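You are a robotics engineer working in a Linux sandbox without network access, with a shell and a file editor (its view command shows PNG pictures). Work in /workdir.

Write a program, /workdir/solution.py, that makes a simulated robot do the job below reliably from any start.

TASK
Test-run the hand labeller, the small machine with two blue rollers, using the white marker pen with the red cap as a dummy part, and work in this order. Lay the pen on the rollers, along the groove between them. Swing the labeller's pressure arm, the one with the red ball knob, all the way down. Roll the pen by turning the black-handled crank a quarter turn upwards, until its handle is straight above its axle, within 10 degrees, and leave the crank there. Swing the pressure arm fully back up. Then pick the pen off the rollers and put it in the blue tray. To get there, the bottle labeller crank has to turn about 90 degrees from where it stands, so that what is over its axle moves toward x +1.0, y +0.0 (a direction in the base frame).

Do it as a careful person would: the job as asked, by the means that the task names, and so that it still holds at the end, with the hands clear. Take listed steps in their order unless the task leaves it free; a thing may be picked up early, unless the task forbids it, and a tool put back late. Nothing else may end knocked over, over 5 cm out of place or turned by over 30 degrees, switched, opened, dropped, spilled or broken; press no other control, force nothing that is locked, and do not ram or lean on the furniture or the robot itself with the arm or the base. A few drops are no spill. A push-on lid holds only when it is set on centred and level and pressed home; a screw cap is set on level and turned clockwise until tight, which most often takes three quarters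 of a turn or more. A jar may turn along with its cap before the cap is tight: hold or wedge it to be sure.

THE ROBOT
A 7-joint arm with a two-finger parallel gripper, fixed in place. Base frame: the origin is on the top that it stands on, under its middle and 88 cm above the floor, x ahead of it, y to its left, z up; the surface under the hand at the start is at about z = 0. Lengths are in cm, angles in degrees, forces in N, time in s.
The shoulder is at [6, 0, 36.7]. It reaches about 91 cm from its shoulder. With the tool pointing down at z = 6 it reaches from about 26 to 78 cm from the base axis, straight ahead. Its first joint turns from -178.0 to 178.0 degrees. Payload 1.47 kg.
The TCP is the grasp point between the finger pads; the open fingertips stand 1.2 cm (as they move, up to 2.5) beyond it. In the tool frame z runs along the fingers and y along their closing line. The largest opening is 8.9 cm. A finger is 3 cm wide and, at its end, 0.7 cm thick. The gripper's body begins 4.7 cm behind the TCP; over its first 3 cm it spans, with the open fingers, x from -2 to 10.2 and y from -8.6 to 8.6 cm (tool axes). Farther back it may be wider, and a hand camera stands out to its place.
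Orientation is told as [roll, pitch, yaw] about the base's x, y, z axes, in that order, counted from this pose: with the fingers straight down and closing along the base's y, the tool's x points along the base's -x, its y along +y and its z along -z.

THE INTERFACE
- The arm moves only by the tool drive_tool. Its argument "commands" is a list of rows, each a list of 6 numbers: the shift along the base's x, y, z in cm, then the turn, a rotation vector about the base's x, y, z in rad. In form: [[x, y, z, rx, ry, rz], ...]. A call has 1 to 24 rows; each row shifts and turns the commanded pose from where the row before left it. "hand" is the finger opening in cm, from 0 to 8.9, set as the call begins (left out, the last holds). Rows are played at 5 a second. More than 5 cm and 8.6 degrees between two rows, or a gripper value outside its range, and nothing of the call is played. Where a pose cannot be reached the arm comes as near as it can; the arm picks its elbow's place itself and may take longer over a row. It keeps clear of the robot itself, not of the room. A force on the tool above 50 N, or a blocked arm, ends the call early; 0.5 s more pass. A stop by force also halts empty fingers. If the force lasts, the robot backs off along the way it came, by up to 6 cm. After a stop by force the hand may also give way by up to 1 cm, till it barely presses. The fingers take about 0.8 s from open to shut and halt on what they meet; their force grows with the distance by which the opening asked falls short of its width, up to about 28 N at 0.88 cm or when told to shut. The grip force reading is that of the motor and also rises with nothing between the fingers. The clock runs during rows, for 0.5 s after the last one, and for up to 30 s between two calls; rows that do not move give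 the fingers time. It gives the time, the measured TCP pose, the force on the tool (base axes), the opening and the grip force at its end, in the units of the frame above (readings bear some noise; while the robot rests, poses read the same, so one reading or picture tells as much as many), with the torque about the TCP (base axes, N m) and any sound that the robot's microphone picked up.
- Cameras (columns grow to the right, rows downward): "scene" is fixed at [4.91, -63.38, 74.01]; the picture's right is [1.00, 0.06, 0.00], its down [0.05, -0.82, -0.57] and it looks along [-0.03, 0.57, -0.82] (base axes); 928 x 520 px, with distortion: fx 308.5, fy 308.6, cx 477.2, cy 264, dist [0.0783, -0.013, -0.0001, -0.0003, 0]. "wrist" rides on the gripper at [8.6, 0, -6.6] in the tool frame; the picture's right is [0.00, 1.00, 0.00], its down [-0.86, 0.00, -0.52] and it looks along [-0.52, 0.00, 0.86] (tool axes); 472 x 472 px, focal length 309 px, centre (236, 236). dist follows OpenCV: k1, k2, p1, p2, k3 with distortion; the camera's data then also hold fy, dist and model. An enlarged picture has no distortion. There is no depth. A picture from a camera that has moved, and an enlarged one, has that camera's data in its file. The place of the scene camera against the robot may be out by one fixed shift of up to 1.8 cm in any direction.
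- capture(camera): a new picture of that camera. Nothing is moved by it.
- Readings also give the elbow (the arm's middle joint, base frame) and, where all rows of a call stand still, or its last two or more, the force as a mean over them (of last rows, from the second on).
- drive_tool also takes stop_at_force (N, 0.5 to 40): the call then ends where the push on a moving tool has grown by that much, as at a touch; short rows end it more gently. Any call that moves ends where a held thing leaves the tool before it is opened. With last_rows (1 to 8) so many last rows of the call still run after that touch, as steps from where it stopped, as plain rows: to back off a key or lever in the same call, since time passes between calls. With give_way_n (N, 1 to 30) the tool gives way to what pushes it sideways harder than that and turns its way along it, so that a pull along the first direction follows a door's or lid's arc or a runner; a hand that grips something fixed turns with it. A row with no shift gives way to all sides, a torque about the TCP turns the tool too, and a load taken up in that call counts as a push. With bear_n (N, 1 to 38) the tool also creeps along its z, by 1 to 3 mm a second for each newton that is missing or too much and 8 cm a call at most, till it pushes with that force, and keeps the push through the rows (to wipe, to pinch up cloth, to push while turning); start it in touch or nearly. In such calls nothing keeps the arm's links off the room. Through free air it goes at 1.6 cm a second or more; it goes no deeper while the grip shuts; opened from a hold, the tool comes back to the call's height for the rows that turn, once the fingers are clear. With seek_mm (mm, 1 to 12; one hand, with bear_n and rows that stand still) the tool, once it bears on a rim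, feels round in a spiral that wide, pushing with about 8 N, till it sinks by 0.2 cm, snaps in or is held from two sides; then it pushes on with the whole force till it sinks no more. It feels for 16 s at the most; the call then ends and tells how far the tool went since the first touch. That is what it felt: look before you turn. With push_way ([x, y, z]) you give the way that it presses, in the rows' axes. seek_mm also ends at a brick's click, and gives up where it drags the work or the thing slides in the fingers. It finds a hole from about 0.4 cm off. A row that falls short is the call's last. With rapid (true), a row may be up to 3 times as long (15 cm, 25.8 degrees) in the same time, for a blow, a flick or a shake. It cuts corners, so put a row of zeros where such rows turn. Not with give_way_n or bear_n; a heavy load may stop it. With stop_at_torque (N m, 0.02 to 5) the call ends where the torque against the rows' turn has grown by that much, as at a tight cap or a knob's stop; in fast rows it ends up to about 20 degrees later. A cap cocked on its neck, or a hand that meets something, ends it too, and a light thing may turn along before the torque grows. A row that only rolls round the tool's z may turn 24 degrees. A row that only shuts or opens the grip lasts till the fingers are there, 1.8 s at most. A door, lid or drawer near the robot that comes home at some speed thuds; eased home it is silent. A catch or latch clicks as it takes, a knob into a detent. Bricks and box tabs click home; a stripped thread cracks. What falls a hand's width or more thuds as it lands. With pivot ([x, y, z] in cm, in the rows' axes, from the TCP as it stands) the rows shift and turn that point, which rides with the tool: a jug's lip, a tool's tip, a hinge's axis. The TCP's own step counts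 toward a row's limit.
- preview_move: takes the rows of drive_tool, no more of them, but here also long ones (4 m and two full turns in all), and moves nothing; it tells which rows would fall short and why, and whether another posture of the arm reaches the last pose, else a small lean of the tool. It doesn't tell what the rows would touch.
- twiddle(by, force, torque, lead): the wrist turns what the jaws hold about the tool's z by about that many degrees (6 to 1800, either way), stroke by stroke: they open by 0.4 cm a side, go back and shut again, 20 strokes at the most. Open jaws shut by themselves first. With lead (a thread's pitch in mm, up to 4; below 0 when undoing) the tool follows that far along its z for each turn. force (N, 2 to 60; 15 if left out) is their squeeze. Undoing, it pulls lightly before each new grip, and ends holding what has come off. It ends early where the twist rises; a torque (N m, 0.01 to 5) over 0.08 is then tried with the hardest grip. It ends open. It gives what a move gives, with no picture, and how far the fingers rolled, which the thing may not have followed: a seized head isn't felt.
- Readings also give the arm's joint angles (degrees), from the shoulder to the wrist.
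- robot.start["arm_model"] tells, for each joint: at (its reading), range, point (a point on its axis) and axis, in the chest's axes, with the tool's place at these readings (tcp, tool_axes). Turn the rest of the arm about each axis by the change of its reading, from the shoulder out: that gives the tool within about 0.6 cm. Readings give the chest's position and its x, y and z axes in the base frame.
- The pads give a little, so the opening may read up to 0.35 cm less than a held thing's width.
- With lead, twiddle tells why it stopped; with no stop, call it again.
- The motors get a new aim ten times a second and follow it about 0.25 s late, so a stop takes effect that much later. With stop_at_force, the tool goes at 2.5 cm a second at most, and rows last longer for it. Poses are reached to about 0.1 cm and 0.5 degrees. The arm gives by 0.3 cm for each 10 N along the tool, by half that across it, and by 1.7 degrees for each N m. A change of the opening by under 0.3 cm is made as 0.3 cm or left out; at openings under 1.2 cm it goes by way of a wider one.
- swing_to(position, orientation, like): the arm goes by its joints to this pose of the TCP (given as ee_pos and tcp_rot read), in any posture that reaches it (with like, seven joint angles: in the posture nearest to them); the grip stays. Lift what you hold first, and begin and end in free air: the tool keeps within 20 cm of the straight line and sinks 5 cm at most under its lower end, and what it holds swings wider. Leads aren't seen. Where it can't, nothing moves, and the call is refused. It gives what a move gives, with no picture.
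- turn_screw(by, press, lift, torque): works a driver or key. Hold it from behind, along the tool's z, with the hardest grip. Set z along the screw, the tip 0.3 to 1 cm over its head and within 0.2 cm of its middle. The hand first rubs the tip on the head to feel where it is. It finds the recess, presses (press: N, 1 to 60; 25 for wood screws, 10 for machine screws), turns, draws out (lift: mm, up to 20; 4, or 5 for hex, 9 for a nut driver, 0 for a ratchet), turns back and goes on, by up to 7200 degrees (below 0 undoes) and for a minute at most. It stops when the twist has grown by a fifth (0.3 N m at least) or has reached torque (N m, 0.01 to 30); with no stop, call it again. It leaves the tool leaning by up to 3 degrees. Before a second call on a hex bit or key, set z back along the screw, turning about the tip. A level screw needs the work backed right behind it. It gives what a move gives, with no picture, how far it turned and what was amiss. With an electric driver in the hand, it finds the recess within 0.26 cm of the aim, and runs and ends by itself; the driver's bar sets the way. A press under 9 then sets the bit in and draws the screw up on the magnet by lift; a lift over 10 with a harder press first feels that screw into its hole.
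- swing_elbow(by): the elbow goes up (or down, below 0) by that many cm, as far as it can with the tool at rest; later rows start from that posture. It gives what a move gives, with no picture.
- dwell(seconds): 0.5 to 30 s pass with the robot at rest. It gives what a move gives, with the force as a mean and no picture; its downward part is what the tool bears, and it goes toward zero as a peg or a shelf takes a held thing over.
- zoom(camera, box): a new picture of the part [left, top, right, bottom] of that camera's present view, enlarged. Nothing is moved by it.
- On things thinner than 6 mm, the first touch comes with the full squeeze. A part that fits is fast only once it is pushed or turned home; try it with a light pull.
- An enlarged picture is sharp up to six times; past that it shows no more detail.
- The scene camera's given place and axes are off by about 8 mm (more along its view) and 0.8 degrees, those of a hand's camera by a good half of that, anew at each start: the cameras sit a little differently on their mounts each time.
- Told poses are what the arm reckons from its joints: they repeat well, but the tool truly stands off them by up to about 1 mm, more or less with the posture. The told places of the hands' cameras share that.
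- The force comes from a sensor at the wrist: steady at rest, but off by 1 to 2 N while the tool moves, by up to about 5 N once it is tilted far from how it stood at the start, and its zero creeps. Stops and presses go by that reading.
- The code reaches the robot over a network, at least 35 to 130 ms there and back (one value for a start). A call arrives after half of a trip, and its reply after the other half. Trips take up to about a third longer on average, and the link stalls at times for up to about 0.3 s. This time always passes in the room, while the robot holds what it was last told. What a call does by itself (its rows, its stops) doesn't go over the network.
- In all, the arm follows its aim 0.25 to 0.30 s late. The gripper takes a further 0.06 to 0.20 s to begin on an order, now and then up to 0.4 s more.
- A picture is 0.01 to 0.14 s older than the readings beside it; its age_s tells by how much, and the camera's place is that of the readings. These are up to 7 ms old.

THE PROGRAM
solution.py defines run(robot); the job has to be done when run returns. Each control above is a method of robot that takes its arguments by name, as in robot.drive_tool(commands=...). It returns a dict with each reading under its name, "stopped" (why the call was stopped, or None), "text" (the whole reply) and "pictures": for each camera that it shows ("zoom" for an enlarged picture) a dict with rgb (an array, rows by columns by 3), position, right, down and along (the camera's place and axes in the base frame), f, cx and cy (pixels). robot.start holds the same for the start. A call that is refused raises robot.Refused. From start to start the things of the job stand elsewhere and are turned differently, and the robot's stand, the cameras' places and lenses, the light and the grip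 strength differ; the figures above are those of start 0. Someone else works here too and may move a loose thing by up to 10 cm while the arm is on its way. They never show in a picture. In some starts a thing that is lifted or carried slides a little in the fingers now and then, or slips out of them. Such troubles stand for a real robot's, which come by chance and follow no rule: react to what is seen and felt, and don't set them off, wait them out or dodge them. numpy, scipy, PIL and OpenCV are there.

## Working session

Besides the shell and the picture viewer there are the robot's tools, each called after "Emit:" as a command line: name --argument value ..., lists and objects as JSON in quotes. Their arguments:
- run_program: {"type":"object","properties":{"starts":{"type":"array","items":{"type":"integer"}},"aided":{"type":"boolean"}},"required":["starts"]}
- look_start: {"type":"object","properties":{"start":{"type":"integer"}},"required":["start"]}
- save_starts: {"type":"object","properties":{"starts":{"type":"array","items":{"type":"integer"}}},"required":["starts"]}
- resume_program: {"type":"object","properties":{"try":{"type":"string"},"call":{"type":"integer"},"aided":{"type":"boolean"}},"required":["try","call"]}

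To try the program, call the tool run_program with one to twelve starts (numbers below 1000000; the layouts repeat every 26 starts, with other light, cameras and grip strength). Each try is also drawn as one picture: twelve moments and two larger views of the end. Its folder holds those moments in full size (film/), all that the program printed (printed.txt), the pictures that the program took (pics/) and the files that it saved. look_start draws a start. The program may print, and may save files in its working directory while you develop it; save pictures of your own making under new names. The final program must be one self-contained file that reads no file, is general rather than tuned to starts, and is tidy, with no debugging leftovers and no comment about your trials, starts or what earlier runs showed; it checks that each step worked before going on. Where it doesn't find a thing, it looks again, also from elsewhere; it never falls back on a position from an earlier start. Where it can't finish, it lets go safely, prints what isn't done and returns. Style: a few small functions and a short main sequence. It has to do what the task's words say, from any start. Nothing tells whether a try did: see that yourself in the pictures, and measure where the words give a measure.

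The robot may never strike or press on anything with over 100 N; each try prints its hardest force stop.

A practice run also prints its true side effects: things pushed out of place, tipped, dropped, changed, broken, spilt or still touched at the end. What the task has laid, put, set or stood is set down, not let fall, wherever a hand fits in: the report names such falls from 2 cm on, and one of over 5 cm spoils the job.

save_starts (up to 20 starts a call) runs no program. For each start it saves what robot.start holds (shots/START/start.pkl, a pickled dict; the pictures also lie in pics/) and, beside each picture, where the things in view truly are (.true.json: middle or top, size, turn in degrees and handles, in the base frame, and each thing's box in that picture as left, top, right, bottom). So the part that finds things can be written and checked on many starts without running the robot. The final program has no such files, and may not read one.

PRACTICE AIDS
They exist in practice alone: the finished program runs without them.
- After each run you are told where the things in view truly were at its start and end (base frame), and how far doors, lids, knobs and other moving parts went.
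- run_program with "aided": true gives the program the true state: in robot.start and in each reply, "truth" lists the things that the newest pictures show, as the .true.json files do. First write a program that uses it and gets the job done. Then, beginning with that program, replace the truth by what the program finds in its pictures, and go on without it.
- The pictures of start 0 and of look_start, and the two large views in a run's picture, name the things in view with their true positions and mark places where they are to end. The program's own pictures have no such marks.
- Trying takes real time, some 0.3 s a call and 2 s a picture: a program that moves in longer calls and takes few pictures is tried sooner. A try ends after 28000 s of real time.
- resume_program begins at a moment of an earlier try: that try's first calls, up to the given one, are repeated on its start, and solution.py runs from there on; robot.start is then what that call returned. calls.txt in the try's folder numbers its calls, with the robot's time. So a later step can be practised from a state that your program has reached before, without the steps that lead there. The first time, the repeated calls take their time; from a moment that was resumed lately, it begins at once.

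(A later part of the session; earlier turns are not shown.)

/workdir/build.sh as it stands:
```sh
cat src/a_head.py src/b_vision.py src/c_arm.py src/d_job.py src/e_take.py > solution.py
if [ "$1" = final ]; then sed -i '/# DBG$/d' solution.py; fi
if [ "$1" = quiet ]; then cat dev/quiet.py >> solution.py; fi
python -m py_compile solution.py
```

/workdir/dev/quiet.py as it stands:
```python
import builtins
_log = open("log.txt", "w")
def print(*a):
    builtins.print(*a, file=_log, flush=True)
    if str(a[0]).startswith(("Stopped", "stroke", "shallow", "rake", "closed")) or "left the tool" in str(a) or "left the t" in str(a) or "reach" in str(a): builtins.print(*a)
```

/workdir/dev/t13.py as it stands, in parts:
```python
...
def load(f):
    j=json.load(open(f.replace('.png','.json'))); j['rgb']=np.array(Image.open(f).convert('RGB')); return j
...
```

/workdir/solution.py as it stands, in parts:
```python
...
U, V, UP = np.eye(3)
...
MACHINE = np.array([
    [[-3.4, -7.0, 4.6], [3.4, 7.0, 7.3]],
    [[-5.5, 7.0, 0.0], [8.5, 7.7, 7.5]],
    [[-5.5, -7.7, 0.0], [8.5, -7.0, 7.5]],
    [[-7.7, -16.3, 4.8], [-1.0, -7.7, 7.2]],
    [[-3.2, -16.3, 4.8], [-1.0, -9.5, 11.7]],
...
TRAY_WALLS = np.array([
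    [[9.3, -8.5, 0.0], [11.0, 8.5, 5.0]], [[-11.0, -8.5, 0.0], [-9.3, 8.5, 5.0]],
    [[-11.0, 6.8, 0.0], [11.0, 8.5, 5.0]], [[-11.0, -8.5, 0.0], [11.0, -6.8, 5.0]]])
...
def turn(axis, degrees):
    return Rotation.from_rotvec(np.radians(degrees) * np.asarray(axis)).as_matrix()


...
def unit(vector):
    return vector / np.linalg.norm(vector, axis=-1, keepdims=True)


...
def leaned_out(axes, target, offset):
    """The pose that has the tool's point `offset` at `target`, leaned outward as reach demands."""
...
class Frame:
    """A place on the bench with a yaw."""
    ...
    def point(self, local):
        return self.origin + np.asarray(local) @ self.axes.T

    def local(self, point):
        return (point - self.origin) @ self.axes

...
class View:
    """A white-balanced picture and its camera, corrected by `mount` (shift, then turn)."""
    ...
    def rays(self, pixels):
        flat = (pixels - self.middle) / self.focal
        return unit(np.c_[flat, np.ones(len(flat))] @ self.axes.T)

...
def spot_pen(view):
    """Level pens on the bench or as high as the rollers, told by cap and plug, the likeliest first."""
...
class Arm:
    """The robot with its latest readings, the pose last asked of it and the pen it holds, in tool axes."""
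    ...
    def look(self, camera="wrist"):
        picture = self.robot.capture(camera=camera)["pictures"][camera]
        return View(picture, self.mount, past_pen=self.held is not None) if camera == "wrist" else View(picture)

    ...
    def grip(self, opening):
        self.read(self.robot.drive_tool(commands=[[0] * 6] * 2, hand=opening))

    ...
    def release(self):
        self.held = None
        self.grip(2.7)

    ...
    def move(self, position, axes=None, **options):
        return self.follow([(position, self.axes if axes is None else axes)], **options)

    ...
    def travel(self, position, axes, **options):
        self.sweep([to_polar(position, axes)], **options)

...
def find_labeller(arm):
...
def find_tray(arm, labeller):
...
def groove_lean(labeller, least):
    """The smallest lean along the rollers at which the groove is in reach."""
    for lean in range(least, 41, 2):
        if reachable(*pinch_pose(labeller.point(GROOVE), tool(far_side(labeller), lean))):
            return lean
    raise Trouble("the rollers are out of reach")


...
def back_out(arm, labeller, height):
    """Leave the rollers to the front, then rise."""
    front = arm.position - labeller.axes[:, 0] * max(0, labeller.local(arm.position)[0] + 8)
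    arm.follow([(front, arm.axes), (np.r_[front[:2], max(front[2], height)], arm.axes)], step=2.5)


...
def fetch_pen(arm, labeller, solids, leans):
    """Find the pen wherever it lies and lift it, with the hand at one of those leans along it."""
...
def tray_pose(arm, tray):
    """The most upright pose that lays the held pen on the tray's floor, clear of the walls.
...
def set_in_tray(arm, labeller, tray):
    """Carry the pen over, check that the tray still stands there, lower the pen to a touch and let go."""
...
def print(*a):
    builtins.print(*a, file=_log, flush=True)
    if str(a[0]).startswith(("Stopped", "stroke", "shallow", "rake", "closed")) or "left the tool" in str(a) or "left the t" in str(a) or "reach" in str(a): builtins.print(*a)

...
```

```bash
cd /workdir && cat > dev/rim.py <<'E'

def run(robot):
    arm = Arm(robot)
    labeller = find_labeller(arm)
    tray = find_tray(arm, labeller)
    rng = np.random.default_rng(int(abs(robot.start["ee_pos"][0]) * 100))
    try:
        fetch_pen(arm, labeller, [(labeller, MACHINE)], [groove_lean(labeller, 10)])
        arm.move(arm.position + 5 * UP)
        off = turn(UP, tray.azimuth + 180 + rng.uniform(-100, 100)) @ [10, 0, 0]
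        seen = set_in_tray(arm, labeller, Frame(*(tray.origin + off)[:2], tray.yaw + rng.uniform(-20, 20)))
        builtins.print("harness: moved tray found", (seen.origin - tray.origin).round(1))
        fetch_pen(arm, labeller, [(labeller, MACHINE), (tray, TRAY_WALLS)], [10, 22, 34])
        position, axes = tray_pose(arm, tray)
        toward = unit((labeller.point([-9, 0, 0]) - tray.origin) * [1, 1, 0])
        d = rng.uniform(4, 13)
        arm.travel(*leaned_out(axes, position + 16 * UP + d * toward, np.zeros(3)))
        arm.release()
        arm.grip(3)
        back_out(arm, labeller, 24)
        builtins.print("harness: let fall", round(d, 1), [tray.local(p.centre).round(1) for p in spot_pen(arm.look())][:2])
        fetch_pen(arm, labeller, [(labeller, MACHINE), (tray, TRAY_WALLS)], [10, 22, 34])
        set_in_tray(arm, labeller, tray)
        builtins.print("stowed")
    except Trouble as trouble:
        builtins.print("Stopped", trouble)
E
sh build.sh quiet && cat dev/rim.py >> solution.py && python -m py_compile solution.py && echo ok
```

```text
ok
```

Emit:
run_program --starts '[3,7,8,10,13,17,21,24]'

```text
start 3: the program ran to its end; ended at 137 s after 87 calls; force stops 0; side effects: none; picture: runs/082_start3/film.png
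truly, at the start (base frame, cm): marker pen middle [31.1, -41.4, 0.9], turned -59.0 degrees; bottle labeller rollers top [57.0, -40.0, 6.7], turned -90.0 degrees; bottle labeller pressure arm middle [64.2, -40.0, 20.6], turned to -0.0 degrees (shut 0.0, open 85.0); bottle labeller crank middle [54.0, -43.8, 6.0], turned to 90.0 degrees (shut 0.0, open 360.0); catch tray middle [24.4, -73.8, 2.5], turned -93.0 degrees; vial crimper lever middle [52.8, -17.4, 30.0], turned to -0.0 degrees (shut 0.0, open 70.0); bottle cap middle [28.0, -30.0, 9.3], turned -61.0 degrees; bottle cap middle [20.0, -21.0, 9.3], turned 155.0 degrees; pill bottle middle [28.0, -30.0, 4.9], turned -61.0 degrees; vial crimper ram middle [54.5, -11.0, 16.6], slid to -0.0 (shut 0.0, open 4.5); pill bottle middle [20.0, -39.0, 4.9], turned -40.0 degrees; desiccant canister middle [36.0, -25.4, 1.0], turned 16.0 degrees; pill bottle middle [20.0, -21.0, 4.9], turned 155.0 degrees; desiccant canister middle [36.1, -20.9, 1.0], turned -162.0 degrees; desiccant canister middle [35.8, -16.5, 1.0], turned -107.0 degrees; bottle labeller idle roller middle [59.1, -40.0, 6.0], turned to 0.0 degrees (shut 0.0, open 360.0)
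truly, at the end (base frame, cm): marker pen middle [24.2, -73.9, 1.4], turned 93.0 degrees; bottle labeller rollers top [57.0, -40.0, 6.7], turned -90.0 degrees; bottle labeller pressure arm middle [64.2, -40.0, 20.6], turned to -0.0 degrees (shut 0.0, open 85.0); bottle labeller crank middle [54.0, -43.8, 6.0], turned to 90.0 degrees (shut 0.0, open 360.0); catch tray middle [24.5, -74.0, 2.5], turned -94.0 degrees; sample tablet middle [38.0, -93.0, 0.8], turned -90.0 degrees; sample dish middle [38.0, -93.0, 0.7], turned -90.0 degrees; record pad middle [22.5, -99.0, 0.5], turned -87.0 degrees; pill bottle middle [20.0, -39.0, 4.9], turned -40.0 degrees; thickness gauge data key middle [54.2, -99.0, 15.3], slid to -0.0 (shut 0.0, open 0.3); bottle cap middle [28.0, -30.0, 9.3], turned -61.0 degrees; thickness gauge plunger middle [56.3, -99.0, 24.4], slid to 4.99 (shut 0.0, open 5.0); pill bottle middle [28.0, -30.0, 4.9], turned -61.0 degrees; rubber stamp middle [27.0, -112.0, 3.9], turned -90.0 degrees
truly, parts that move: bottle labeller pressure arm turns from 0 (shut) to 85 (open) degrees: -0 at the start, -0 to -0 on the way, -0 at the end; bottle labeller crank turns from 0 (shut) to 360 (open) degrees: 90 at the start, 90 to 90 on the way, 90 at the end; vial crimper lever turns from 0 (shut) to 70 (open) degrees: -0 at the start, -0 to -0 on the way, -0 at the end; vial crimper ram slides from 0 (shut) to 45 (open) mm: -0 at the start, -0 to -0 on the way, -0 at the end; bottle labeller idle roller turns from 0 (shut) to 360 (open) degrees: 0 at the start, 0 to 0 on the way, 0 at the end; syrup filler stroke dial turns from 0 (shut) to 180 (open) degrees: 90 at the start, 90 to 90 on the way, 90 at the end; thickness gauge data key slides from 0 (shut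) to 3 (open) mm: -0 at the start, -0 to -0 on the way, -0 at the end; thickness gauge plunger slides from 0 (shut) to 50 (open) mm: 49.9 at the start, 49.9 to 49.9 on the way, 49.9 at the end
harness: moved tray found [-0.9  0.   0. ]
harness: let fall 6.4 [array([ 1.5, -2.2,  0.9])]
stowed

start 7: the program ran to its end; ended at 148 s after 87 calls; force stops 0; side effects: none; picture: runs/082_start7/film.png
truly, at the start (base frame, cm): marker pen middle [34.6, -41.5, 0.9], turned -47.0 degrees; bottle labeller rollers top [57.0, -40.0, 6.7], turned -90.0 degrees; bottle labeller pressure arm middle [64.2, -40.0, 20.6], turned to -0.0 degrees (shut 0.0, open 85.0); bottle labeller crank middle [54.0, -43.8, 6.0], turned to 90.0 degrees (shut 0.0, open 360.0); catch tray middle [24.6, -62.7, 2.5], turned -28.0 degrees; vial crimper lever middle [52.8, -17.4, 30.0], turned to -0.0 degrees (shut 0.0, open 70.0); bottle cap middle [28.0, -30.0, 9.3], turned -61.0 degrees; bottle cap middle [20.0, -21.0, 9.3], turned 155.0 degrees; vial crimper ram middle [54.5, -11.0, 16.6], slid to -0.0 (shut 0.0, open 4.5); pill bottle middle [28.0, -30.0, 4.9], turned -61.0 degrees; desiccant canister middle [36.0, -25.4, 1.0], turned 16.0 degrees; pill bottle middle [20.0, -39.0, 4.9], turned -40.0 degrees; pill bottle middle [20.0, -21.0, 4.9], turned 155.0 degrees; desiccant canister middle [36.1, -20.9, 1.0], turned -162.0 degrees; desiccant canister middle [35.8, -16.5, 1.0], turned -107.0 degrees; bottle labeller idle roller middle [59.1, -40.0, 6.0], turned to 0.0 degrees (shut 0.0, open 360.0)
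truly, at the end (base frame, cm): marker pen middle [24.4, -62.5, 1.3], turned -23.0 degrees; bottle labeller rollers top [57.0, -40.0, 6.7], turned -90.0 degrees; bottle labeller pressure arm middle [64.2, -40.0, 20.6], turned to -0.0 degrees (shut 0.0, open 85.0); bottle labeller crank middle [54.0, -43.8, 6.0], turned to 90.0 degrees (shut 0.0, open 360.0); catch tray middle [24.7, -62.7, 2.5], turned -28.0 degrees; pill bottle middle [20.0, -39.0, 4.9], turned -40.0 degrees; sample tablet middle [35.8, -93.0, 0.8], turned -90.0 degrees; sample tablet middle [38.0, -93.0, 0.8], turned -90.0 degrees; sample dish middle [38.0, -93.0, 0.7], turned -90.0 degrees; sample tablet middle [40.2, -93.0, 0.8], turned -90.0 degrees; record pad middle [22.5, -99.0, 0.5], turned -87.0 degrees
truly, parts that move: bottle labeller pressure arm turns from 0 (shut) to 85 (open) degrees: -0 at the start, -0 to -0 on the way, -0 at the end; bottle labeller crank turns from 0 (shut) to 360 (open) degrees: 90 at the start, 90 to 90 on the way, 90 at the end; vial crimper lever turns from 0 (shut) to 70 (open) degrees: -0 at the start, -0 to -0 on the way, -0 at the end; vial crimper ram slides from 0 (shut) to 45 (open) mm: -0 at the start, -0 to -0 on the way, -0 at the end; bottle labeller idle roller turns from 0 (shut) to 360 (open) degrees: 0 at the start, 0 to 0 on the way, 0 at the end; syrup filler stroke dial turns from 0 (shut) to 180 (open) degrees: 90 at the start, 90 to 90 on the way, 90 at the end
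harness: moved tray found [-0.2 -0.6  0. ]
harness: let fall 6.2 [array([ 1. , -4.9,  0.9])]
stowed

start 8: the program ran to its end; ended at 98 s after 58 calls; force stops 0; side effects: marker was dropped, not set down; marker pen was let fall 13 cm into its place; picture: runs/082_start8/film.png
truly, at the start (base frame, cm): marker pen middle [62.4, 14.0, 0.9], turned -48.0 degrees; bottle labeller rollers top [82.7, 2.1, 6.7], turned -135.0 degrees; bottle labeller pressure arm middle [87.8, -3.0, 20.6], turned to -0.0 degrees (shut 0.0, open 85.0); bottle labeller crank middle [77.9, 1.6, 6.0], turned to 90.0 degrees (shut 0.0, open 360.0); catch tray middle [32.0, 16.1, 2.5], turned -68.0 degrees; pill bottle middle [57.3, 29.0, 4.9], turned -85.0 degrees
truly, at the end (base frame, cm): marker pen middle [38.2, 14.4, 1.2], turned -67.0 degrees; bottle labeller rollers top [82.7, 2.1, 6.7], turned -135.0 degrees; bottle labeller pressure arm middle [87.8, -3.0, 20.6], turned to -0.0 degrees (shut 0.0, open 85.0); bottle labeller crank middle [77.9, 1.6, 6.0], turned to 90.0 degrees (shut 0.0, open 360.0); catch tray middle [32.0, 16.1, 2.5], turned -68.0 degrees; pill bottle middle [57.3, 29.0, 4.9], turned -85.0 degrees; bottle cap middle [69.3, 29.7, 9.3], turned -106.0 degrees; pill bottle middle [69.3, 29.7, 4.9], turned -106.0 degrees; record pad middle [16.6, -15.2, 0.5], turned -132.0 degrees; sample tablet middle [30.3, -20.4, 0.8], turned -135.0 degrees; sample tablet middle [31.8, -21.9, 0.8], turned -135.0 degrees; sample dish middle [31.8, -21.9, 0.7], turned -135.0 degrees
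truly, parts that move: bottle labeller pressure arm turns from 0 (shut) to 85 (open) degrees: -0 at the start, -0 to -0 on the way, -0 at the end; bottle labeller crank turns from 0 (shut) to 360 (open) degrees: 90 at the start, 90 to 90 on the way, 90 at the end; thickness gauge plunger slides from 0 (shut) to 50 (open) mm: 49.9 at the start, 49.9 to 49.9 on the way, 49.9 at the end; syrup filler lever turns from 0 (shut) to 60 (open) degrees: -0 at the start, -0 to -0 on the way, -0 at the end; vial crimper lever turns from 0 (shut) to 70 (open) degrees: -0 at the start, -0 to -0 on the way, -0 at the end; bottle labeller idle roller turns from 0 (shut) to 360 (open) degrees: 0 at the start, 0 to 0 on the way, 0 at the end; vial crimper ram slides from 0 (shut) to 45 (open) mm: -0 at the start, -0 to -0 on the way, -0 at the end; syrup filler stroke dial turns from 0 (shut) to 180 (open) degrees: 90 at the start, 90 to 90 on the way, 90 at the end
harness: moved tray found [0.2 0.9 0. ]
harness: let fall 9.3 [array([-3.5, -5.5,  0.9])]
Stopped the pen lies where the hand cannot get at it

start 10: the program ran to its end; ended at 159 s after 103 calls; force stops 0; side effects: marker was dropped, not set down; marker pen was let fall 5 cm into its place; picture: runs/082_start10/film.png
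truly, at the start (base frame, cm): marker pen middle [31.0, -44.5, 0.9], turned 116.0 degrees; bottle labeller rollers top [57.0, -40.0, 6.7], turned -90.0 degrees; bottle labeller pressure arm middle [64.2, -40.0, 20.6], turned to -0.0 degrees (shut 0.0, open 85.0); bottle labeller crank middle [54.0, -43.8, 6.0], turned to 90.0 degrees (shut 0.0, open 360.0); catch tray middle [22.4, -69.9, 2.5], turned 87.0 degrees; vial crimper lever middle [52.8, -17.4, 30.0], turned to -0.0 degrees (shut 0.0, open 70.0); vial crimper ram middle [54.5, -11.0, 16.6], slid to -0.0 (shut 0.0, open 4.5); bottle cap middle [28.0, -30.0, 9.3], turned -61.0 degrees; desiccant canister middle [35.8, -16.5, 1.0], turned -107.0 degrees; bottle cap middle [20.0, -21.0, 9.3], turned 155.0 degrees; desiccant canister middle [36.1, -20.9, 1.0], turned -162.0 degrees; uncrimped vial middle [27.3, -4.8, 3.2], turned -159.0 degrees; serum vial middle [49.0, 9.5, 3.2], turned 24.0 degrees; desiccant canister middle [36.0, -25.4, 1.0], turned 16.0 degrees; uncrimped vial middle [27.3, 0.9, 3.2], turned 132.0 degrees; tray middle [45.0, 6.5, 1.3], turned -90.0 degrees
truly, at the end (base frame, cm): marker pen middle [22.6, -68.0, 1.2], turned 129.0 degrees; bottle labeller rollers top [57.0, -40.0, 6.7], turned -90.0 degrees; bottle labeller pressure arm middle [64.2, -40.0, 20.6], turned to -0.0 degrees (shut 0.0, open 85.0); bottle labeller crank middle [54.0, -43.8, 6.0], turned to 90.0 degrees (shut 0.0, open 360.0); catch tray middle [22.9, -70.5, 2.5], turned 85.0 degrees; pill bottle middle [20.0, -39.0, 4.9], turned -40.0 degrees; bottle cap middle [28.0, -30.0, 9.3], turned -61.0 degrees; sample dish middle [38.0, -93.0, 0.7], turned -90.0 degrees; desiccant canister middle [36.0, -25.4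, 1.0], turned 16.0 degrees; bottle labeller idle roller middle [59.1, -40.0, 6.0], turned to 0.0 degrees (shut 0.0, open 360.0)
truly, parts that move: bottle labeller pressure arm turns from 0 (shut) to 85 (open) degrees: -0 at the start, -0 to -0 on the way, -0 at the end; bottle labeller crank turns from 0 (shut) to 360 (open) degrees: 90 at the start, 90 to 90 on the way, 90 at the end; vial crimper lever turns from 0 (shut) to 70 (open) degrees: -0 at the start, -0 to -0 on the way, -0 at the end; vial crimper ram slides from 0 (shut) to 45 (open) mm: -0 at the start, -0 to -0 on the way, -0 at the end; bottle labeller idle roller turns from 0 (shut) to 360 (open) degrees: 0 at the start, 0 to 0 on the way, 0 at the end; syrup filler stroke dial turns from 0 (shut) to 180 (open) degrees: 90 at the start, 90 to 90 on the way, 90 at the end; thickness gauge data key slides from 0 (shut) to 3 (open) mm: -0 at the start, -0 to -0 on the way, -0 at the end; syrup filler lever turns from 0 (shut) to 60 (open) degrees: -0 at the start, -0 to -0 on the way, -0 at the end
harness: moved tray found [0.1 1.7 0. ]
harness: let fall 6.4 [array([ 2.4, -4.5,  0.9])]
   stop: stopped in row 7: the held thing left the too [ 24.89 -63.56  13.94] [ 0.1 -0.1 -0.2]
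Stopped what was held left the fingers

start 13: the program ran to its end; ended at 192 s after 110 calls; force stops 0; side effects: marker was dropped, not set down; marker pen was let fall 15 cm into its place; picture: runs/082_start13/film.png
truly, at the start (base frame, cm): marker pen middle [41.7, -44.4, 0.9], turned 46.0 degrees; bottle labeller rollers top [57.0, -40.0, 6.7], turned -90.0 degrees; bottle labeller pressure arm middle [64.2, -40.0, 20.6], turned to -0.0 degrees (shut 0.0, open 85.0); bottle labeller crank middle [54.0, -43.8, 6.0], turned to 90.0 degrees (shut 0.0, open 360.0); catch tray middle [21.6, -58.4, 2.5], turned -78.0 degrees
truly, at the end (base frame, cm): marker pen middle [26.0, -55.4, 1.4], turned 99.0 degrees; bottle labeller rollers top [57.0, -40.0, 6.7], turned -90.0 degrees; bottle labeller pressure arm middle [64.2, -40.0, 20.6], turned to -0.0 degrees (shut 0.0, open 85.0); bottle labeller crank middle [54.0, -43.8, 6.0], turned to 90.0 degrees (shut 0.0, open 360.0); catch tray middle [21.8, -58.6, 2.5], turned -78.0 degrees; pill bottle middle [20.0, -39.0, 4.9], turned -40.0 degrees; bottle cap middle [28.0, -30.0, 9.3], turned -61.0 degrees; pill bottle middle [28.0, -30.0, 4.9], turned -61.0 degrees; bottle cap middle [20.0, -21.0, 9.3], turned 155.0 degrees; pill bottle middle [20.0, -21.0, 4.9], turned 155.0 degrees; desiccant canister middle [36.0, -25.4, 1.0], turned 16.0 degrees; desiccant canister middle [36.1, -20.9, 1.0], turned -162.0 degrees; bottle labeller idle roller middle [59.1, -40.0, 6.0], turned to 0.0 degrees (shut 0.0, open 360.0)
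truly, parts that move: bottle labeller pressure arm turns from 0 (shut) to 85 (open) degrees: -0 at the start, -0 to -0 on the way, -0 at the end; bottle labeller crank turns from 0 (shut) to 360 (open) degrees: 90 at the start, 90 to 90 on the way, 90 at the end; vial crimper lever turns from 0 (shut) to 70 (open) degrees: -0 at the start, -0 to -0 on the way, -0 at the end; vial crimper ram slides from 0 (shut) to 45 (open) mm: -0 at the start, -0 to -0 on the way, 0 at the end; bottle labeller idle roller turns from 0 (shut) to 360 (open) degrees: 0 at the start, 0 to 0 on the way, 0 at the end; syrup filler stroke dial turns from 0 (shut) to 180 (open) degrees: 90 at the start, 90 to 90 on the way, 90 at the end
   stop: time: 76.7
ee_pos: [42.6, -45.12, 19.69]
tcp_rot: [5.9, 7.3, 57.3]
ft_force: [0.0, -0.8, -0.1]
wrist_torque: [0.11, 0.01, -0.01]
finger_gap: 3.0
finger_force: 0.0
joint angles: [-175.2, -76.2, 92.6, 90.0, 67.0, 85.3, 39.1]
elbow: [34.9, -2.92, 43.49]
out of reach, approached as far as the arm can: r [ 42.6  -45.12  19.69] [ 0.  -0.8 -0.1]
   stop: time: 77.6
ee_pos: [42.71, -45.14, 20.44]
tcp_rot: [5.7, 7.3, 57.3]
ft_force: [0.0, -0.7, 0.0]
wrist_torque: [0.1, 0.02, -0.01]
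finger_gap: 3.0
finger_force: 0.0
joint angles: [-175.3, -75.5, 92.3, 89.6, 66.4, 85.8, 39.3]
elbow: [34.79, -2.91, 43.8]
out of reach, approached as far as the arm can: ro [ 42.71 -45.14  20.44] [ 0.  -0.7  0. ]
harness: moved tray found [-0.1 -1.   0. ]
harness: let fall 4.8 [array([ 2.7, -4.7,  0.9])]
Stopped the pen lies where the hand cannot get at it

start 17: the program ran to its end; ended at 138 s after 86 calls; force stops 0; side effects: marker was dropped, not set down; marker pen was let fall 15 cm into its place; picture: runs/082_start17/film.png
truly, at the start (base frame, cm): marker pen middle [40.5, -42.4, 0.9], turned 128.0 degrees; bottle labeller rollers top [57.0, -40.0, 6.7], turned -90.0 degrees; bottle labeller pressure arm middle [64.2, -40.0, 20.6], turned to -0.0 degrees (shut 0.0, open 85.0); bottle labeller crank middle [54.0, -43.8, 6.0], turned to 90.0 degrees (shut 0.0, open 360.0); catch tray middle [19.6, -58.2, 2.5], turned -149.0 degrees; bottle cap middle [28.0, -30.0, 9.3], turned -61.0 degrees; pill bottle middle [20.0, -39.0, 4.9], turned -40.0 degrees; bottle cap middle [20.0, -21.0, 9.3], turned 155.0 degrees; pill bottle middle [28.0, -30.0, 4.9], turned -61.0 degrees; pill bottle middle [20.0, -21.0, 4.9], turned 155.0 degrees; desiccant canister middle [36.0, -25.4, 1.0], turned 16.0 degrees
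truly, at the end (base frame, cm): marker pen middle [19.0, -58.7, 1.4], turned 23.0 degrees; bottle labeller pressure arm middle [64.2, -40.0, 20.6], turned to -0.0 degrees (shut 0.0, open 85.0); bottle labeller crank middle [54.0, -43.8, 6.0], turned to 90.0 degrees (shut 0.0, open 360.0); catch tray middle [20.0, -58.7, 2.5], turned -149.0 degrees; pill bottle middle [20.0, -39.0, 4.9], turned -40.0 degrees; pill bottle middle [28.0, -30.0, 4.9], turned -61.0 degrees; bottle cap middle [20.0, -21.0, 9.3], turned 155.0 degrees; pill bottle middle [20.0, -21.0, 4.9], turned 155.0 degrees; desiccant canister middle [36.0, -25.4, 1.0], turned 16.0 degrees
truly, parts that move: bottle labeller pressure arm turns from 0 (shut) to 85 (open) degrees: -0 at the start, -0 to -0 on the way, -0 at the end; bottle labeller crank turns from 0 (shut) to 360 (open) degrees: 90 at the start, 90 to 90 on the way, 90 at the end; vial crimper ram slides from 0 (shut) to 45 (open) mm: -0 at the start, -0 to -0 on the way, -0 at the end; bottle labeller idle roller turns from 0 (shut) to 360 (open) degrees: 0 at the start, 0 to 0 on the way, 0 at the end; syrup filler stroke dial turns from 0 (shut) to 180 (open) degrees: 90 at the start, 90 to 90 on the way, 90 at the end; vial crimper lever turns from 0 (shut) to 70 (open) degrees: -0 at the start, -0 to -0 on the way, -0 at the end
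harness: moved tray found [-0.8 -0.4  0. ]
harness: let fall 4.3 [array([3.7, 0.9, 0.9])]
stowed

start 21: the program ran to its end; ended at 118 s after 69 calls; force stops 0; side effects: marker was dropped, not set down; marker pen was let fall 16 cm into its place; picture: runs/082_start21/film.png
truly, at the start (base frame, cm): marker pen middle [32.2, -46.3, 0.9], turned -91.0 degrees; bottle labeller rollers top [57.0, -40.0, 6.7], turned -90.0 degrees; bottle labeller pressure arm middle [64.2, -40.0, 20.6], turned to -0.0 degrees (shut 0.0, open 85.0); bottle labeller crank middle [54.0, -43.8, 6.0], turned to 90.0 degrees (shut 0.0, open 360.0); catch tray middle [10.1, -79.1, 2.5], turned -20.0 degrees; pill bottle middle [20.0, -39.0, 4.9], turned -40.0 degrees
truly, at the end (base frame, cm): marker pen middle [12.1, -76.9, 1.3], turned -165.0 degrees; bottle labeller rollers top [57.0, -40.0, 6.7], turned -90.0 degrees; bottle labeller pressure arm middle [64.2, -40.0, 20.6], turned to -0.0 degrees (shut 0.0, open 85.0); bottle labeller crank middle [54.0, -43.8, 6.0], turned to 90.0 degrees (shut 0.0, open 360.0); catch tray middle [10.1, -79.4, 2.5], turned -19.0 degrees; record pad middle [22.5, -99.0, 0.5], turned -87.0 degrees; sample tablet middle [35.8, -93.0, 0.8], turned -90.0 degrees; sample dish middle [38.0, -93.0, 0.7], turned -90.0 degrees; pill bottle middle [20.0, -39.0, 4.9], turned -40.0 degrees
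truly, parts that move: bottle labeller pressure arm turns from 0 (shut) to 85 (open) degrees: -0 at the start, -0 to -0 on the way, -0 at the end; bottle labeller crank turns from 0 (shut) to 360 (open) degrees: 90 at the start, 90 to 90 on the way, 90 at the end; vial crimper lever turns from 0 (shut) to 70 (open) degrees: -0 at the start, -0 to -0 on the way, -0 at the end; vial crimper ram slides from 0 (shut) to 45 (open) mm: -0 at the start, -0 to -0 on the way, -0 at the end; bottle labeller idle roller turns from 0 (shut) to 360 (open) degrees: 0 at the start, 0 to 0 on the way, 0 at the end; syrup filler stroke dial turns from 0 (shut) to 180 (open) degrees: 90 at the start, 90 to 90 on the way, 90 at the end
harness: moved tray found [-1.2  0.   0. ]
harness: let fall 4.8 [array([-1.1, -2.8,  0.9])]
Stopped the pen lies where the hand cannot get at it

start 24: the program ran to its end; ended at 66 s after 37 calls; force stops 0; side effects: marker is still touched; picture: runs/082_start24/film.png
truly, at the start (base frame, cm): marker pen middle [40.1, 56.5, 0.9], turned -172.0 degrees; bottle labeller rollers top [57.0, 60.0, 6.7], turned -90.0 degrees; bottle labeller pressure arm middle [64.2, 60.0, 20.6], turned to -0.0 degrees (shut 0.0, open 85.0); bottle labeller crank middle [54.0, 56.2, 6.0], turned to 90.0 degrees (shut 0.0, open 360.0); catch tray middle [4.7, 34.7, 2.5], turned 47.0 degrees; syrup filler lever middle [67.9, 17.1, 26.6], turned to -0.0 degrees (shut 0.0, open 60.0); thickness gauge plunger middle [56.3, 1.0, 24.4], slid to 4.99 (shut 0.0, open 5.0); thickness gauge data key middle [54.2, 1.0, 15.3], slid to -0.0 (shut 0.0, open 0.3)
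truly, at the end (base frame, cm): marker pen middle [-6.2, 36.1, 21.8], turned -114.0 degrees; bottle labeller rollers top [57.0, 60.0, 6.7], turned -90.0 degrees; bottle labeller pressure arm middle [64.2, 60.0, 20.6], turned to -0.0 degrees (shut 0.0, open 85.0); bottle labeller crank middle [54.0, 56.2, 6.0], turned to 90.0 degrees (shut 0.0, open 360.0); catch tray middle [4.7, 34.7, 2.5], turned 47.0 degrees; pill bottle middle [20.0, 61.0, 4.9], turned -40.0 degrees
truly, parts that move: bottle labeller pressure arm turns from 0 (shut) to 85 (open) degrees: -0 at the start, -0 to -0 on the way, -0 at the end; bottle labeller crank turns from 0 (shut) to 360 (open) degrees: 90 at the start, 90 to 90 on the way, 90 at the end; syrup filler lever turns from 0 (shut) to 60 (open) degrees: -0 at the start, -0 to -0 on the way, -0 at the end; thickness gauge plunger slides from 0 (shut) to 50 (open) mm: 49.9 at the start, 49.9 to 49.9 on the way, 49.9 at the end; thickness gauge data key slides from 0 (shut) to 3 (open) mm: -0 at the start, -0 to -0 on the way, -0 at the end; bottle labeller idle roller turns from 0 (shut) to 360 (open) degrees: 0 at the start, 0 to 0 on the way, 0 at the end; syrup filler stroke dial turns from 0 (shut) to 180 (open) degrees: 90 at the start, 90 to 90 on the way, 90 at the end
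   stop: time: 56.3
ee_pos: [-3.37, 34.39, 19.16]
tcp_rot: [-0.1, 27.9, -125.9]
ft_force: [0.0, 0.2, 0.0]
wrist_torque: [-0.05, 0.02, -0.01]
finger_gap: 1.67
finger_force: 28.1
joint angles: [149.9, -15.0, -37.6, 158.0, -64.8, 36.3, 112.7]
elbow: [10.71, 0.98, 66.09]
out of reach, approached as far as the ar [-3.37 34.39 19.16] [0.  0.2 0. ]
   stop: time: 58.3
ee_pos: [-7.99, 51.35, 37.67]
tcp_rot: [-0.5, 28.1, -126.1]
ft_force: [0.1, 0.2, 0.2]
wrist_torque: [-0.05, 0.02, -0.01]
finger_gap: 1.67
finger_force: 27.9
joint angles: [150.2, -0.3, -36.6, 115.3, -30.2, 53.4, 75.4]
elbow: [4.0, 4.69, 66.0]
out of reach, approached as far as the arm can [-7.99 51.35 37.67] [0.1 0.2 0.2]
   stop: time: 66.4
ee_pos: [-6.37, 35.34, 23.99]
tcp_rot: [1.5, 26.5, -112.9]
ft_force: [0.0, 0.0, 0.0]
wrist_torque: [-0.03, 0.01, 0.01]
finger_gap: 1.67
finger_force: 27.9
joint angles: [-4.2, 33.2, 123.8, 153.3, -68.2, 54.3, 101.1]
elbow: [19.9, 3.39, 62.8]
out of reach, approached as far as the arm can: [-6.37 35.34 23.99] [0. 0. 0.]
Stopped a pose is out of reach
```

```bash
cd /workdir && python - <<'E'
from PIL import Image, ImageDraw
import glob
im=Image.new('RGB',(472*3,472*2))
for i,(s,k) in enumerate([(8,-1),(13,-1),(21,-1),(17,-5),(17,-4),(10,-1)]):
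    f=sorted(glob.glob(f'runs/082_start{s}/pics/*_wrist.png'))[k]
    a=Image.open(f).convert('RGB'); ImageDraw.Draw(a).text((4,4),f[5:],fill=(255,255,0)); im.paste(a,(472*(i%3),472*(i//3)))
im.save('dev/m/f082.png')
E
for s in 17 10 3; do echo "== $s"; grep -v "^pen scores\|^view\|^elbow\|swing\|labeller" runs/082_start$s/log.txt | cut -c1-120 | tail -22; done; grep -h -A8 '"catch tray"' shots/*/pics/*.true.json 2>/dev/null | grep -A3 '"size"' | tr -d ' \n' | cut -c1-400; ls shots | head -30 | tr '\n' ' '
```

```text
== 17
   stop: stopped in row 6: the force on the tool chang [ 19.56 -58.01   3.61] [0.2 0.1 0.9]
fit [ 19.3 -59.4   0.8] 0.59
plan [((False, 4, -1.5), 46), ((False, 0, -1.5), 50)]
fit [ 19.  -59.2   1.1] 0.61
fit [ 19.3 -59.2   0.5] 0.91
   stop: stopped in row 8: the force on the tool chang [ 17.94 -60.     3.26] [-0.1  0.2  0.2]
grasp [ 0.01 -0.1   0.38] 1.67 [-0.2  0.4  0.4]
tray plan 0 -70 0 0 0
fit [ 22.4 -55.8   0.8] 0.6
plan [((False, 0, -1.5), 55), ((False, 0, 0), 56)]
fit [ 22.2 -55.6   1.1] 0.8
fit [ 22.3 -55.5   0.4] 0.88
   stop: stopped in row 8: the force on the tool chang [ 21.01 -56.31   3.14] [-0.2  0.4  1.1]
grasp [ 0.04 -0.11  0.34] 1.67 [ 0.2 -0.3  1.1]
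tray plan 0 -80 0 0 0
tray scores [0.83]
tray seen 16 wrist [-0.3 -0.5  0. ]
fit [ 19.7 -58.5  17.5] 0.89
in hand [-2.05  0.08  2.01] [-0.965 -0.006 -0.262]
tray plan 0 -80 0 0 0
   stop: stopped in row 8: the force on the tool chang [ 18.19 -59.05   3.84] [0.  0.1 0.6]
tray touch [-0.04  0.05  0.19] [0.  0.1 0.6]
== 10
fit [ 26.9 -68.    1.2] 0.68
   stop: stopped in row 7: the force on the tool chang [ 25.81 -65.37   3.47] [0.6 0.1 0.3]
fit [ 27.2 -68.    1. ] 0.61
plan [((False, 20, 1.5), 105), ((False, 24, 1.5), 114)]
fit [ 26.9 -68.1   1.2] 0.65
fit [ 27.  -68.1   1.2] 0.69
   stop: stopped in row 8: the force on the tool chang [ 25.78 -67.18   3.63] [0.3 0.5 0.8]
fit [ 27.3 -68.2   0.9] 0.55
plan [((False, 24, 3), 127), ((False, 12, 3), 130)]
fit [ 27.2 -68.4   1.1] 0.68
fit [ 27.2 -68.3   1.1] 0.65
   stop: stopped in row 8: the force on the tool chang [ 25.24 -65.18   3.81] [0.7 0.3 1.4]
fit [ 27.6 -68.6   0.9] 0.62
plan [((False, -24, -4.5), 123), ((False, 20, 3), 147)]
fit [ 27.5 -68.7   1.2] 0.62
   stop: stopped in row 16: the force on the tool chan [ 31.11 -69.56   8.39] [ 0.1 -0.2  0.3]
fit [ 27.4 -68.7   1. ] 0.62
plan [((False, 12, 3), 158), ((False, 20, 3), 161)]
fit [ 27.3 -68.8   1. ] 0.59
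fit [ 27.5 -68.8   1.2] 0.71
grasp [0.03 0.07 0.05] 1.75 [0.2 0.2 0.5]
   stop: stopped in row 7: the held thing left the too [ 24.89 -63.56  13.94] [ 0.1 -0.1 -0.2]
== 3
fit [ 22.  -73.9   1. ] 0.94
fit [ 22.  -73.9   1.2] 0.87
   stop: stopped in row 8: the force on the tool chang [ 22.15 -70.42   3.55] [-0.1  0.4  0.5]
fit [ 22.1 -73.9   1. ] 0.59
plan [((False, -8, 3), 84), ((False, -12, 3), 92)]
fit [ 22.  -74.1   1.1] 0.94
fit [ 21.9 -74.1   1.2] 0.96
grasp [0.04 0.04 0.  ] 1.99 [0.4 0.6 1.5]
tray plan 0 -10 0 0 0
fit [ 26.8 -72.6   0.8] 0.61
plan [((False, 4, 3), 42), ((False, 0, 3), 44)]
fit [ 26.7 -72.7   1.1] 0.96
fit [ 26.7 -72.7   1.2] 0.7
grasp [-0.1  -0.16  0.32] 1.81 [-1.4  0.8  4.1]
tray plan 0 -10 0 0 0
tray scores [0.94]
tray seen 16 wrist [0.3 0.3 0. ]
fit [ 24.1 -74.   17.2] 0.81
in hand [2.61 0.08 2.54] [-0.982  0.01  -0.19 ]
tray plan 0 -10 0 0 0
   stop: stopped in row 8: the force on the tool chang [ 24.13 -70.9    3.35] [ 0.2  0.2 -0.4]
tray touch [-0.01 -0.08  0.18] [ 0.2  0.2 -0.4]
{"time_s":0.0,"things":[{"name":"markerpen","centre":[40.2,-47.2,0.9],"size":[13.5,2.0,1.8],"yaw":-12.0,"tilt":0,"foot_top_z":[0.0,1.8],"box":[604,387,674,416]},{"name":"bottlelabellerrollers","top":[57.0,-40.0,6.7],"size":[11.0,5.6],"yaw":-90.0},{"name":"bottlelabellerpressurearm","centre":[64.2,-40.0,20.6],"handles":[[67.9,-40.0,24.4]],"moves":"turns","axis":[0.0,-1.0,0.0],"pivot":[64.2,-40.0,13
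0 1 10 11 12 13 14 15 16 17 18 19 2 20 21 22 23 24 25 3 4 5 6 7 8 9 
```

View /workdir/dev/m/f082.png

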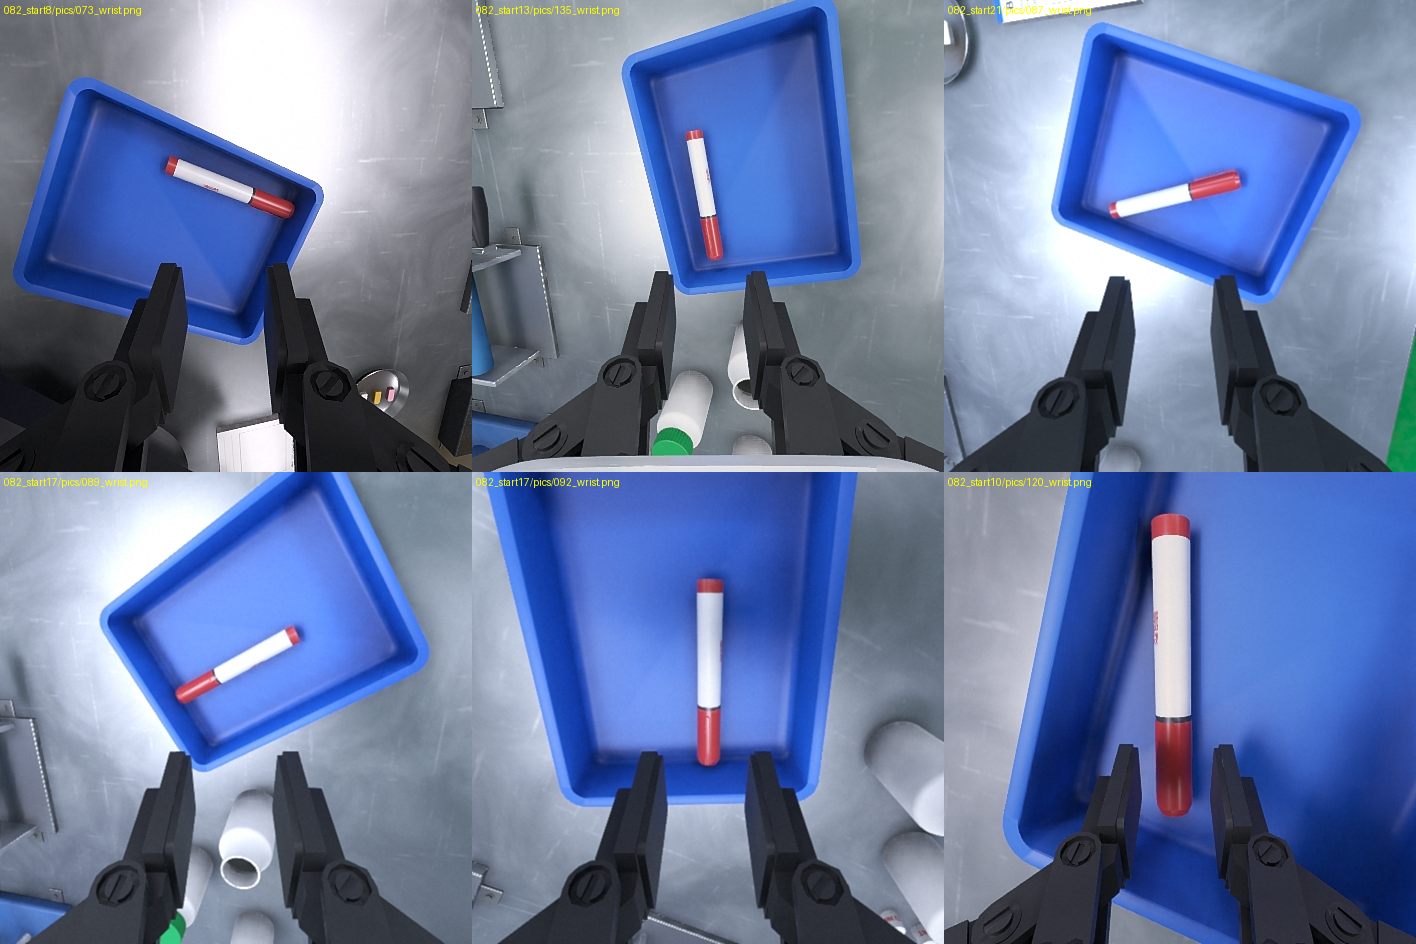

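```bash
cd /workdir && python - <<'E'
import json,glob,pickle,numpy as np
import solution as S
from PIL import Image
for s in (0,8,13,21):
    for f in glob.glob(f'shots/{s}/pics/*scene.true.json'):
        print(s,[t for t in json.load(open(f))['things'] if t['name']=='catch tray'])
# inner corners from picture (start 21, last wrist picture), rim at z=5, floor at z=0.35
f=sorted(glob.glob('runs/082_start21/pics/*_wrist.png'))[-1]
j=json.load(open(f[:-4]+'.json')); j['rgb']=np.array(Image.open(f).convert('RGB')); v=S.View(j)
tray=S.Frame(10.1,-79.4,-19)
def at(px,z):
    r=v.rays(np.array([px],float))[0]; return tray.local(v.position+r*(z-v.position[2])/r[2]).round(1)[:2]
print('rim inner',[at((x-944,y),5) for x,y in [(1098,31),(1352,110),(1264,294),(1061,212)]])
print('floor',[at((x-944,y),0.35) for x,y in [(1127,65),(1327,125),(1263,272),(1094,210)]])
m=pickle.load(open('shots/24/start.pkl','rb'))['arm_model']; print([ (q['range']) for q in (m['joints'] if 'joints' in m else m)] if not isinstance(m,str) else m)
E
cat dev/t10.py | head -50; grep "tray plan\|^grasp\|tray seen" runs/082_start24/log.txt runs/077_start1012/log.txt runs/077_start996/log.txt
```

```text
0 [{'name': 'catch tray', 'centre': [6.2, -68.1, 2.5], 'size': [22.0, 17.0, 5.0], 'yaw': 158.0, 'tilt': 0, 'foot_top_z': [0.0, 5.0], 'box': [398, 431, 555, 529]}]
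8 [{'name': 'catch tray', 'centre': [32.0, 16.1, 2.5], 'size': [22.0, 17.0, 5.0], 'yaw': -68.0, 'tilt': 0, 'foot_top_z': [0.0, 5.0], 'box': [545, 295, 700, 468]}]
13 [{'name': 'catch tray', 'centre': [21.6, -58.4, 2.5], 'size': [22.0, 17.0, 5.0], 'yaw': -78.0, 'tilt': 0, 'foot_top_z': [0.0, 5.0], 'box': [433, 338, 550, 490]}]
21 [{'name': 'catch tray', 'centre': [10.1, -79.1, 2.5], 'size': [22.0, 17.0, 5.0], 'yaw': -20.0, 'tilt': 0, 'foot_top_z': [0.0, 5.0], 'box': [312, 309, 404, 428]}]
rim inner [array([10.9, -8.3]), array([-10.1,  -8.6]), array([-10.3,   8. ]), array([10.9,  7.9])]
floor [array([ 9.8, -7. ]), array([-9.8, -7.7]), array([-10.3,   7.7]), array([9.6, 8.2])]
import sys; sys.path.insert(0,'dev'); sys.path.insert(0,'.')
from load import *
np.set_printoptions(linewidth=200,suppress=True)
STANDS['2']=Frame(40,57,90)
def J(q):
    P,A,_,t,R=fk(q); s=np.array([1,1,1,-1,1,1,1.])
    return np.r_[np.cross(A,t-P).T,20*A.T]*s
def solve(q,p,ax,n=30):
    q=np.array(q,float)
    for _ in range(n):
        *_,t,R=fk(q); e=np.r_[p-t,20*Rotation.from_matrix(ax@R.T).as_rotvec()]
        j=J(q); d=np.degrees(j.T@np.linalg.solve(j@j.T+1.0*np.eye(6),e)); q+=d*min(1,10/max(abs(d).max(),1e-9))
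    return q
def track(q,p1,ax1,n=40):
    *_,p0,ax0=fk(q); rv=Rotation.from_matrix(ax1@ax0.T).as_rotvec()
    for f in np.linspace(0,1,n+1)[1:]: q=solve(q,p0+f*(p1-p0),Rotation.from_rotvec(f*rv).as_matrix()@ax0,4)
    return q
if __name__=='__main__':
    L=STANDS['A']
    for q,a in (([-154.9,22.6,105.8,134.4,-48,22.2,99],85),([-137.2,65.3,106.1,130.2,-86.7,60.3,59.7],0)):
        print(track(track(q,*knob_pose(L,a,8)),*knob_pose(L,a)).round())
    for r,z in ((58,48),(62,47)):
      for name,L in STANDS.items():
        az=bearing(L.origin-SHOULDER); p=from_polar(np.r_[r,az,z,0,0,0,0])[0]
        for a in (0,85):
            ax=knob_pose(L,a)[1]; spin=to_polar(p,ax)[3]
            for post in ([0,20,0,100,0,45,0],[-45,35,50,100,-50,45,30],[-50,55,60,100,-100,28,70]):
                q=solve(np.array(post)+[az,0,0,0,0,0,-spin],p,ax,60)
                k=track(track(q,*knob_pose(L,a,8)),*knob_pose(L,a))
                print(r,z,name,a,(q-[az,0,0,0,0,0,-spin]).round(),'->',k.round(),'%.0f'%capacity(k,tangent(L,a))[0])
runs/082_start24/log.txt:grasp [-0.02 -0.04  0.04] 1.67 [0.6 0.  0.4]
runs/082_start24/log.txt:tray plan 0 -50 0 0 0
runs/077_start1012/log.txt:grasp [0.   0.01 0.02] 1.71 [1.  1.2 0.7]
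runs/077_start1012/log.txt:tray plan 0 -40 0 0 0
runs/077_start1012/log.txt:tray seen [array([0.6, 0.8, 0. ])]
runs/077_start1012/log.txt:tray plan 0 -40 0 0 0
runs/077_start996/log.txt:grasp [-0.01  0.04 -0.  ] 1.67 [ 0.   0.  -0.2]
runs/077_start996/log.txt:tray plan 0 70 0 0 0
runs/077_start996/log.txt:tray seen [array([-0.1,  1. ,  0. ])]
runs/077_start996/log.txt:tray plan 0 70 0 0 0Traceback (most recent call last):
  File "<stdin>", line 15, in <module>
TypeError: string indices must be integers, not 'str'
```

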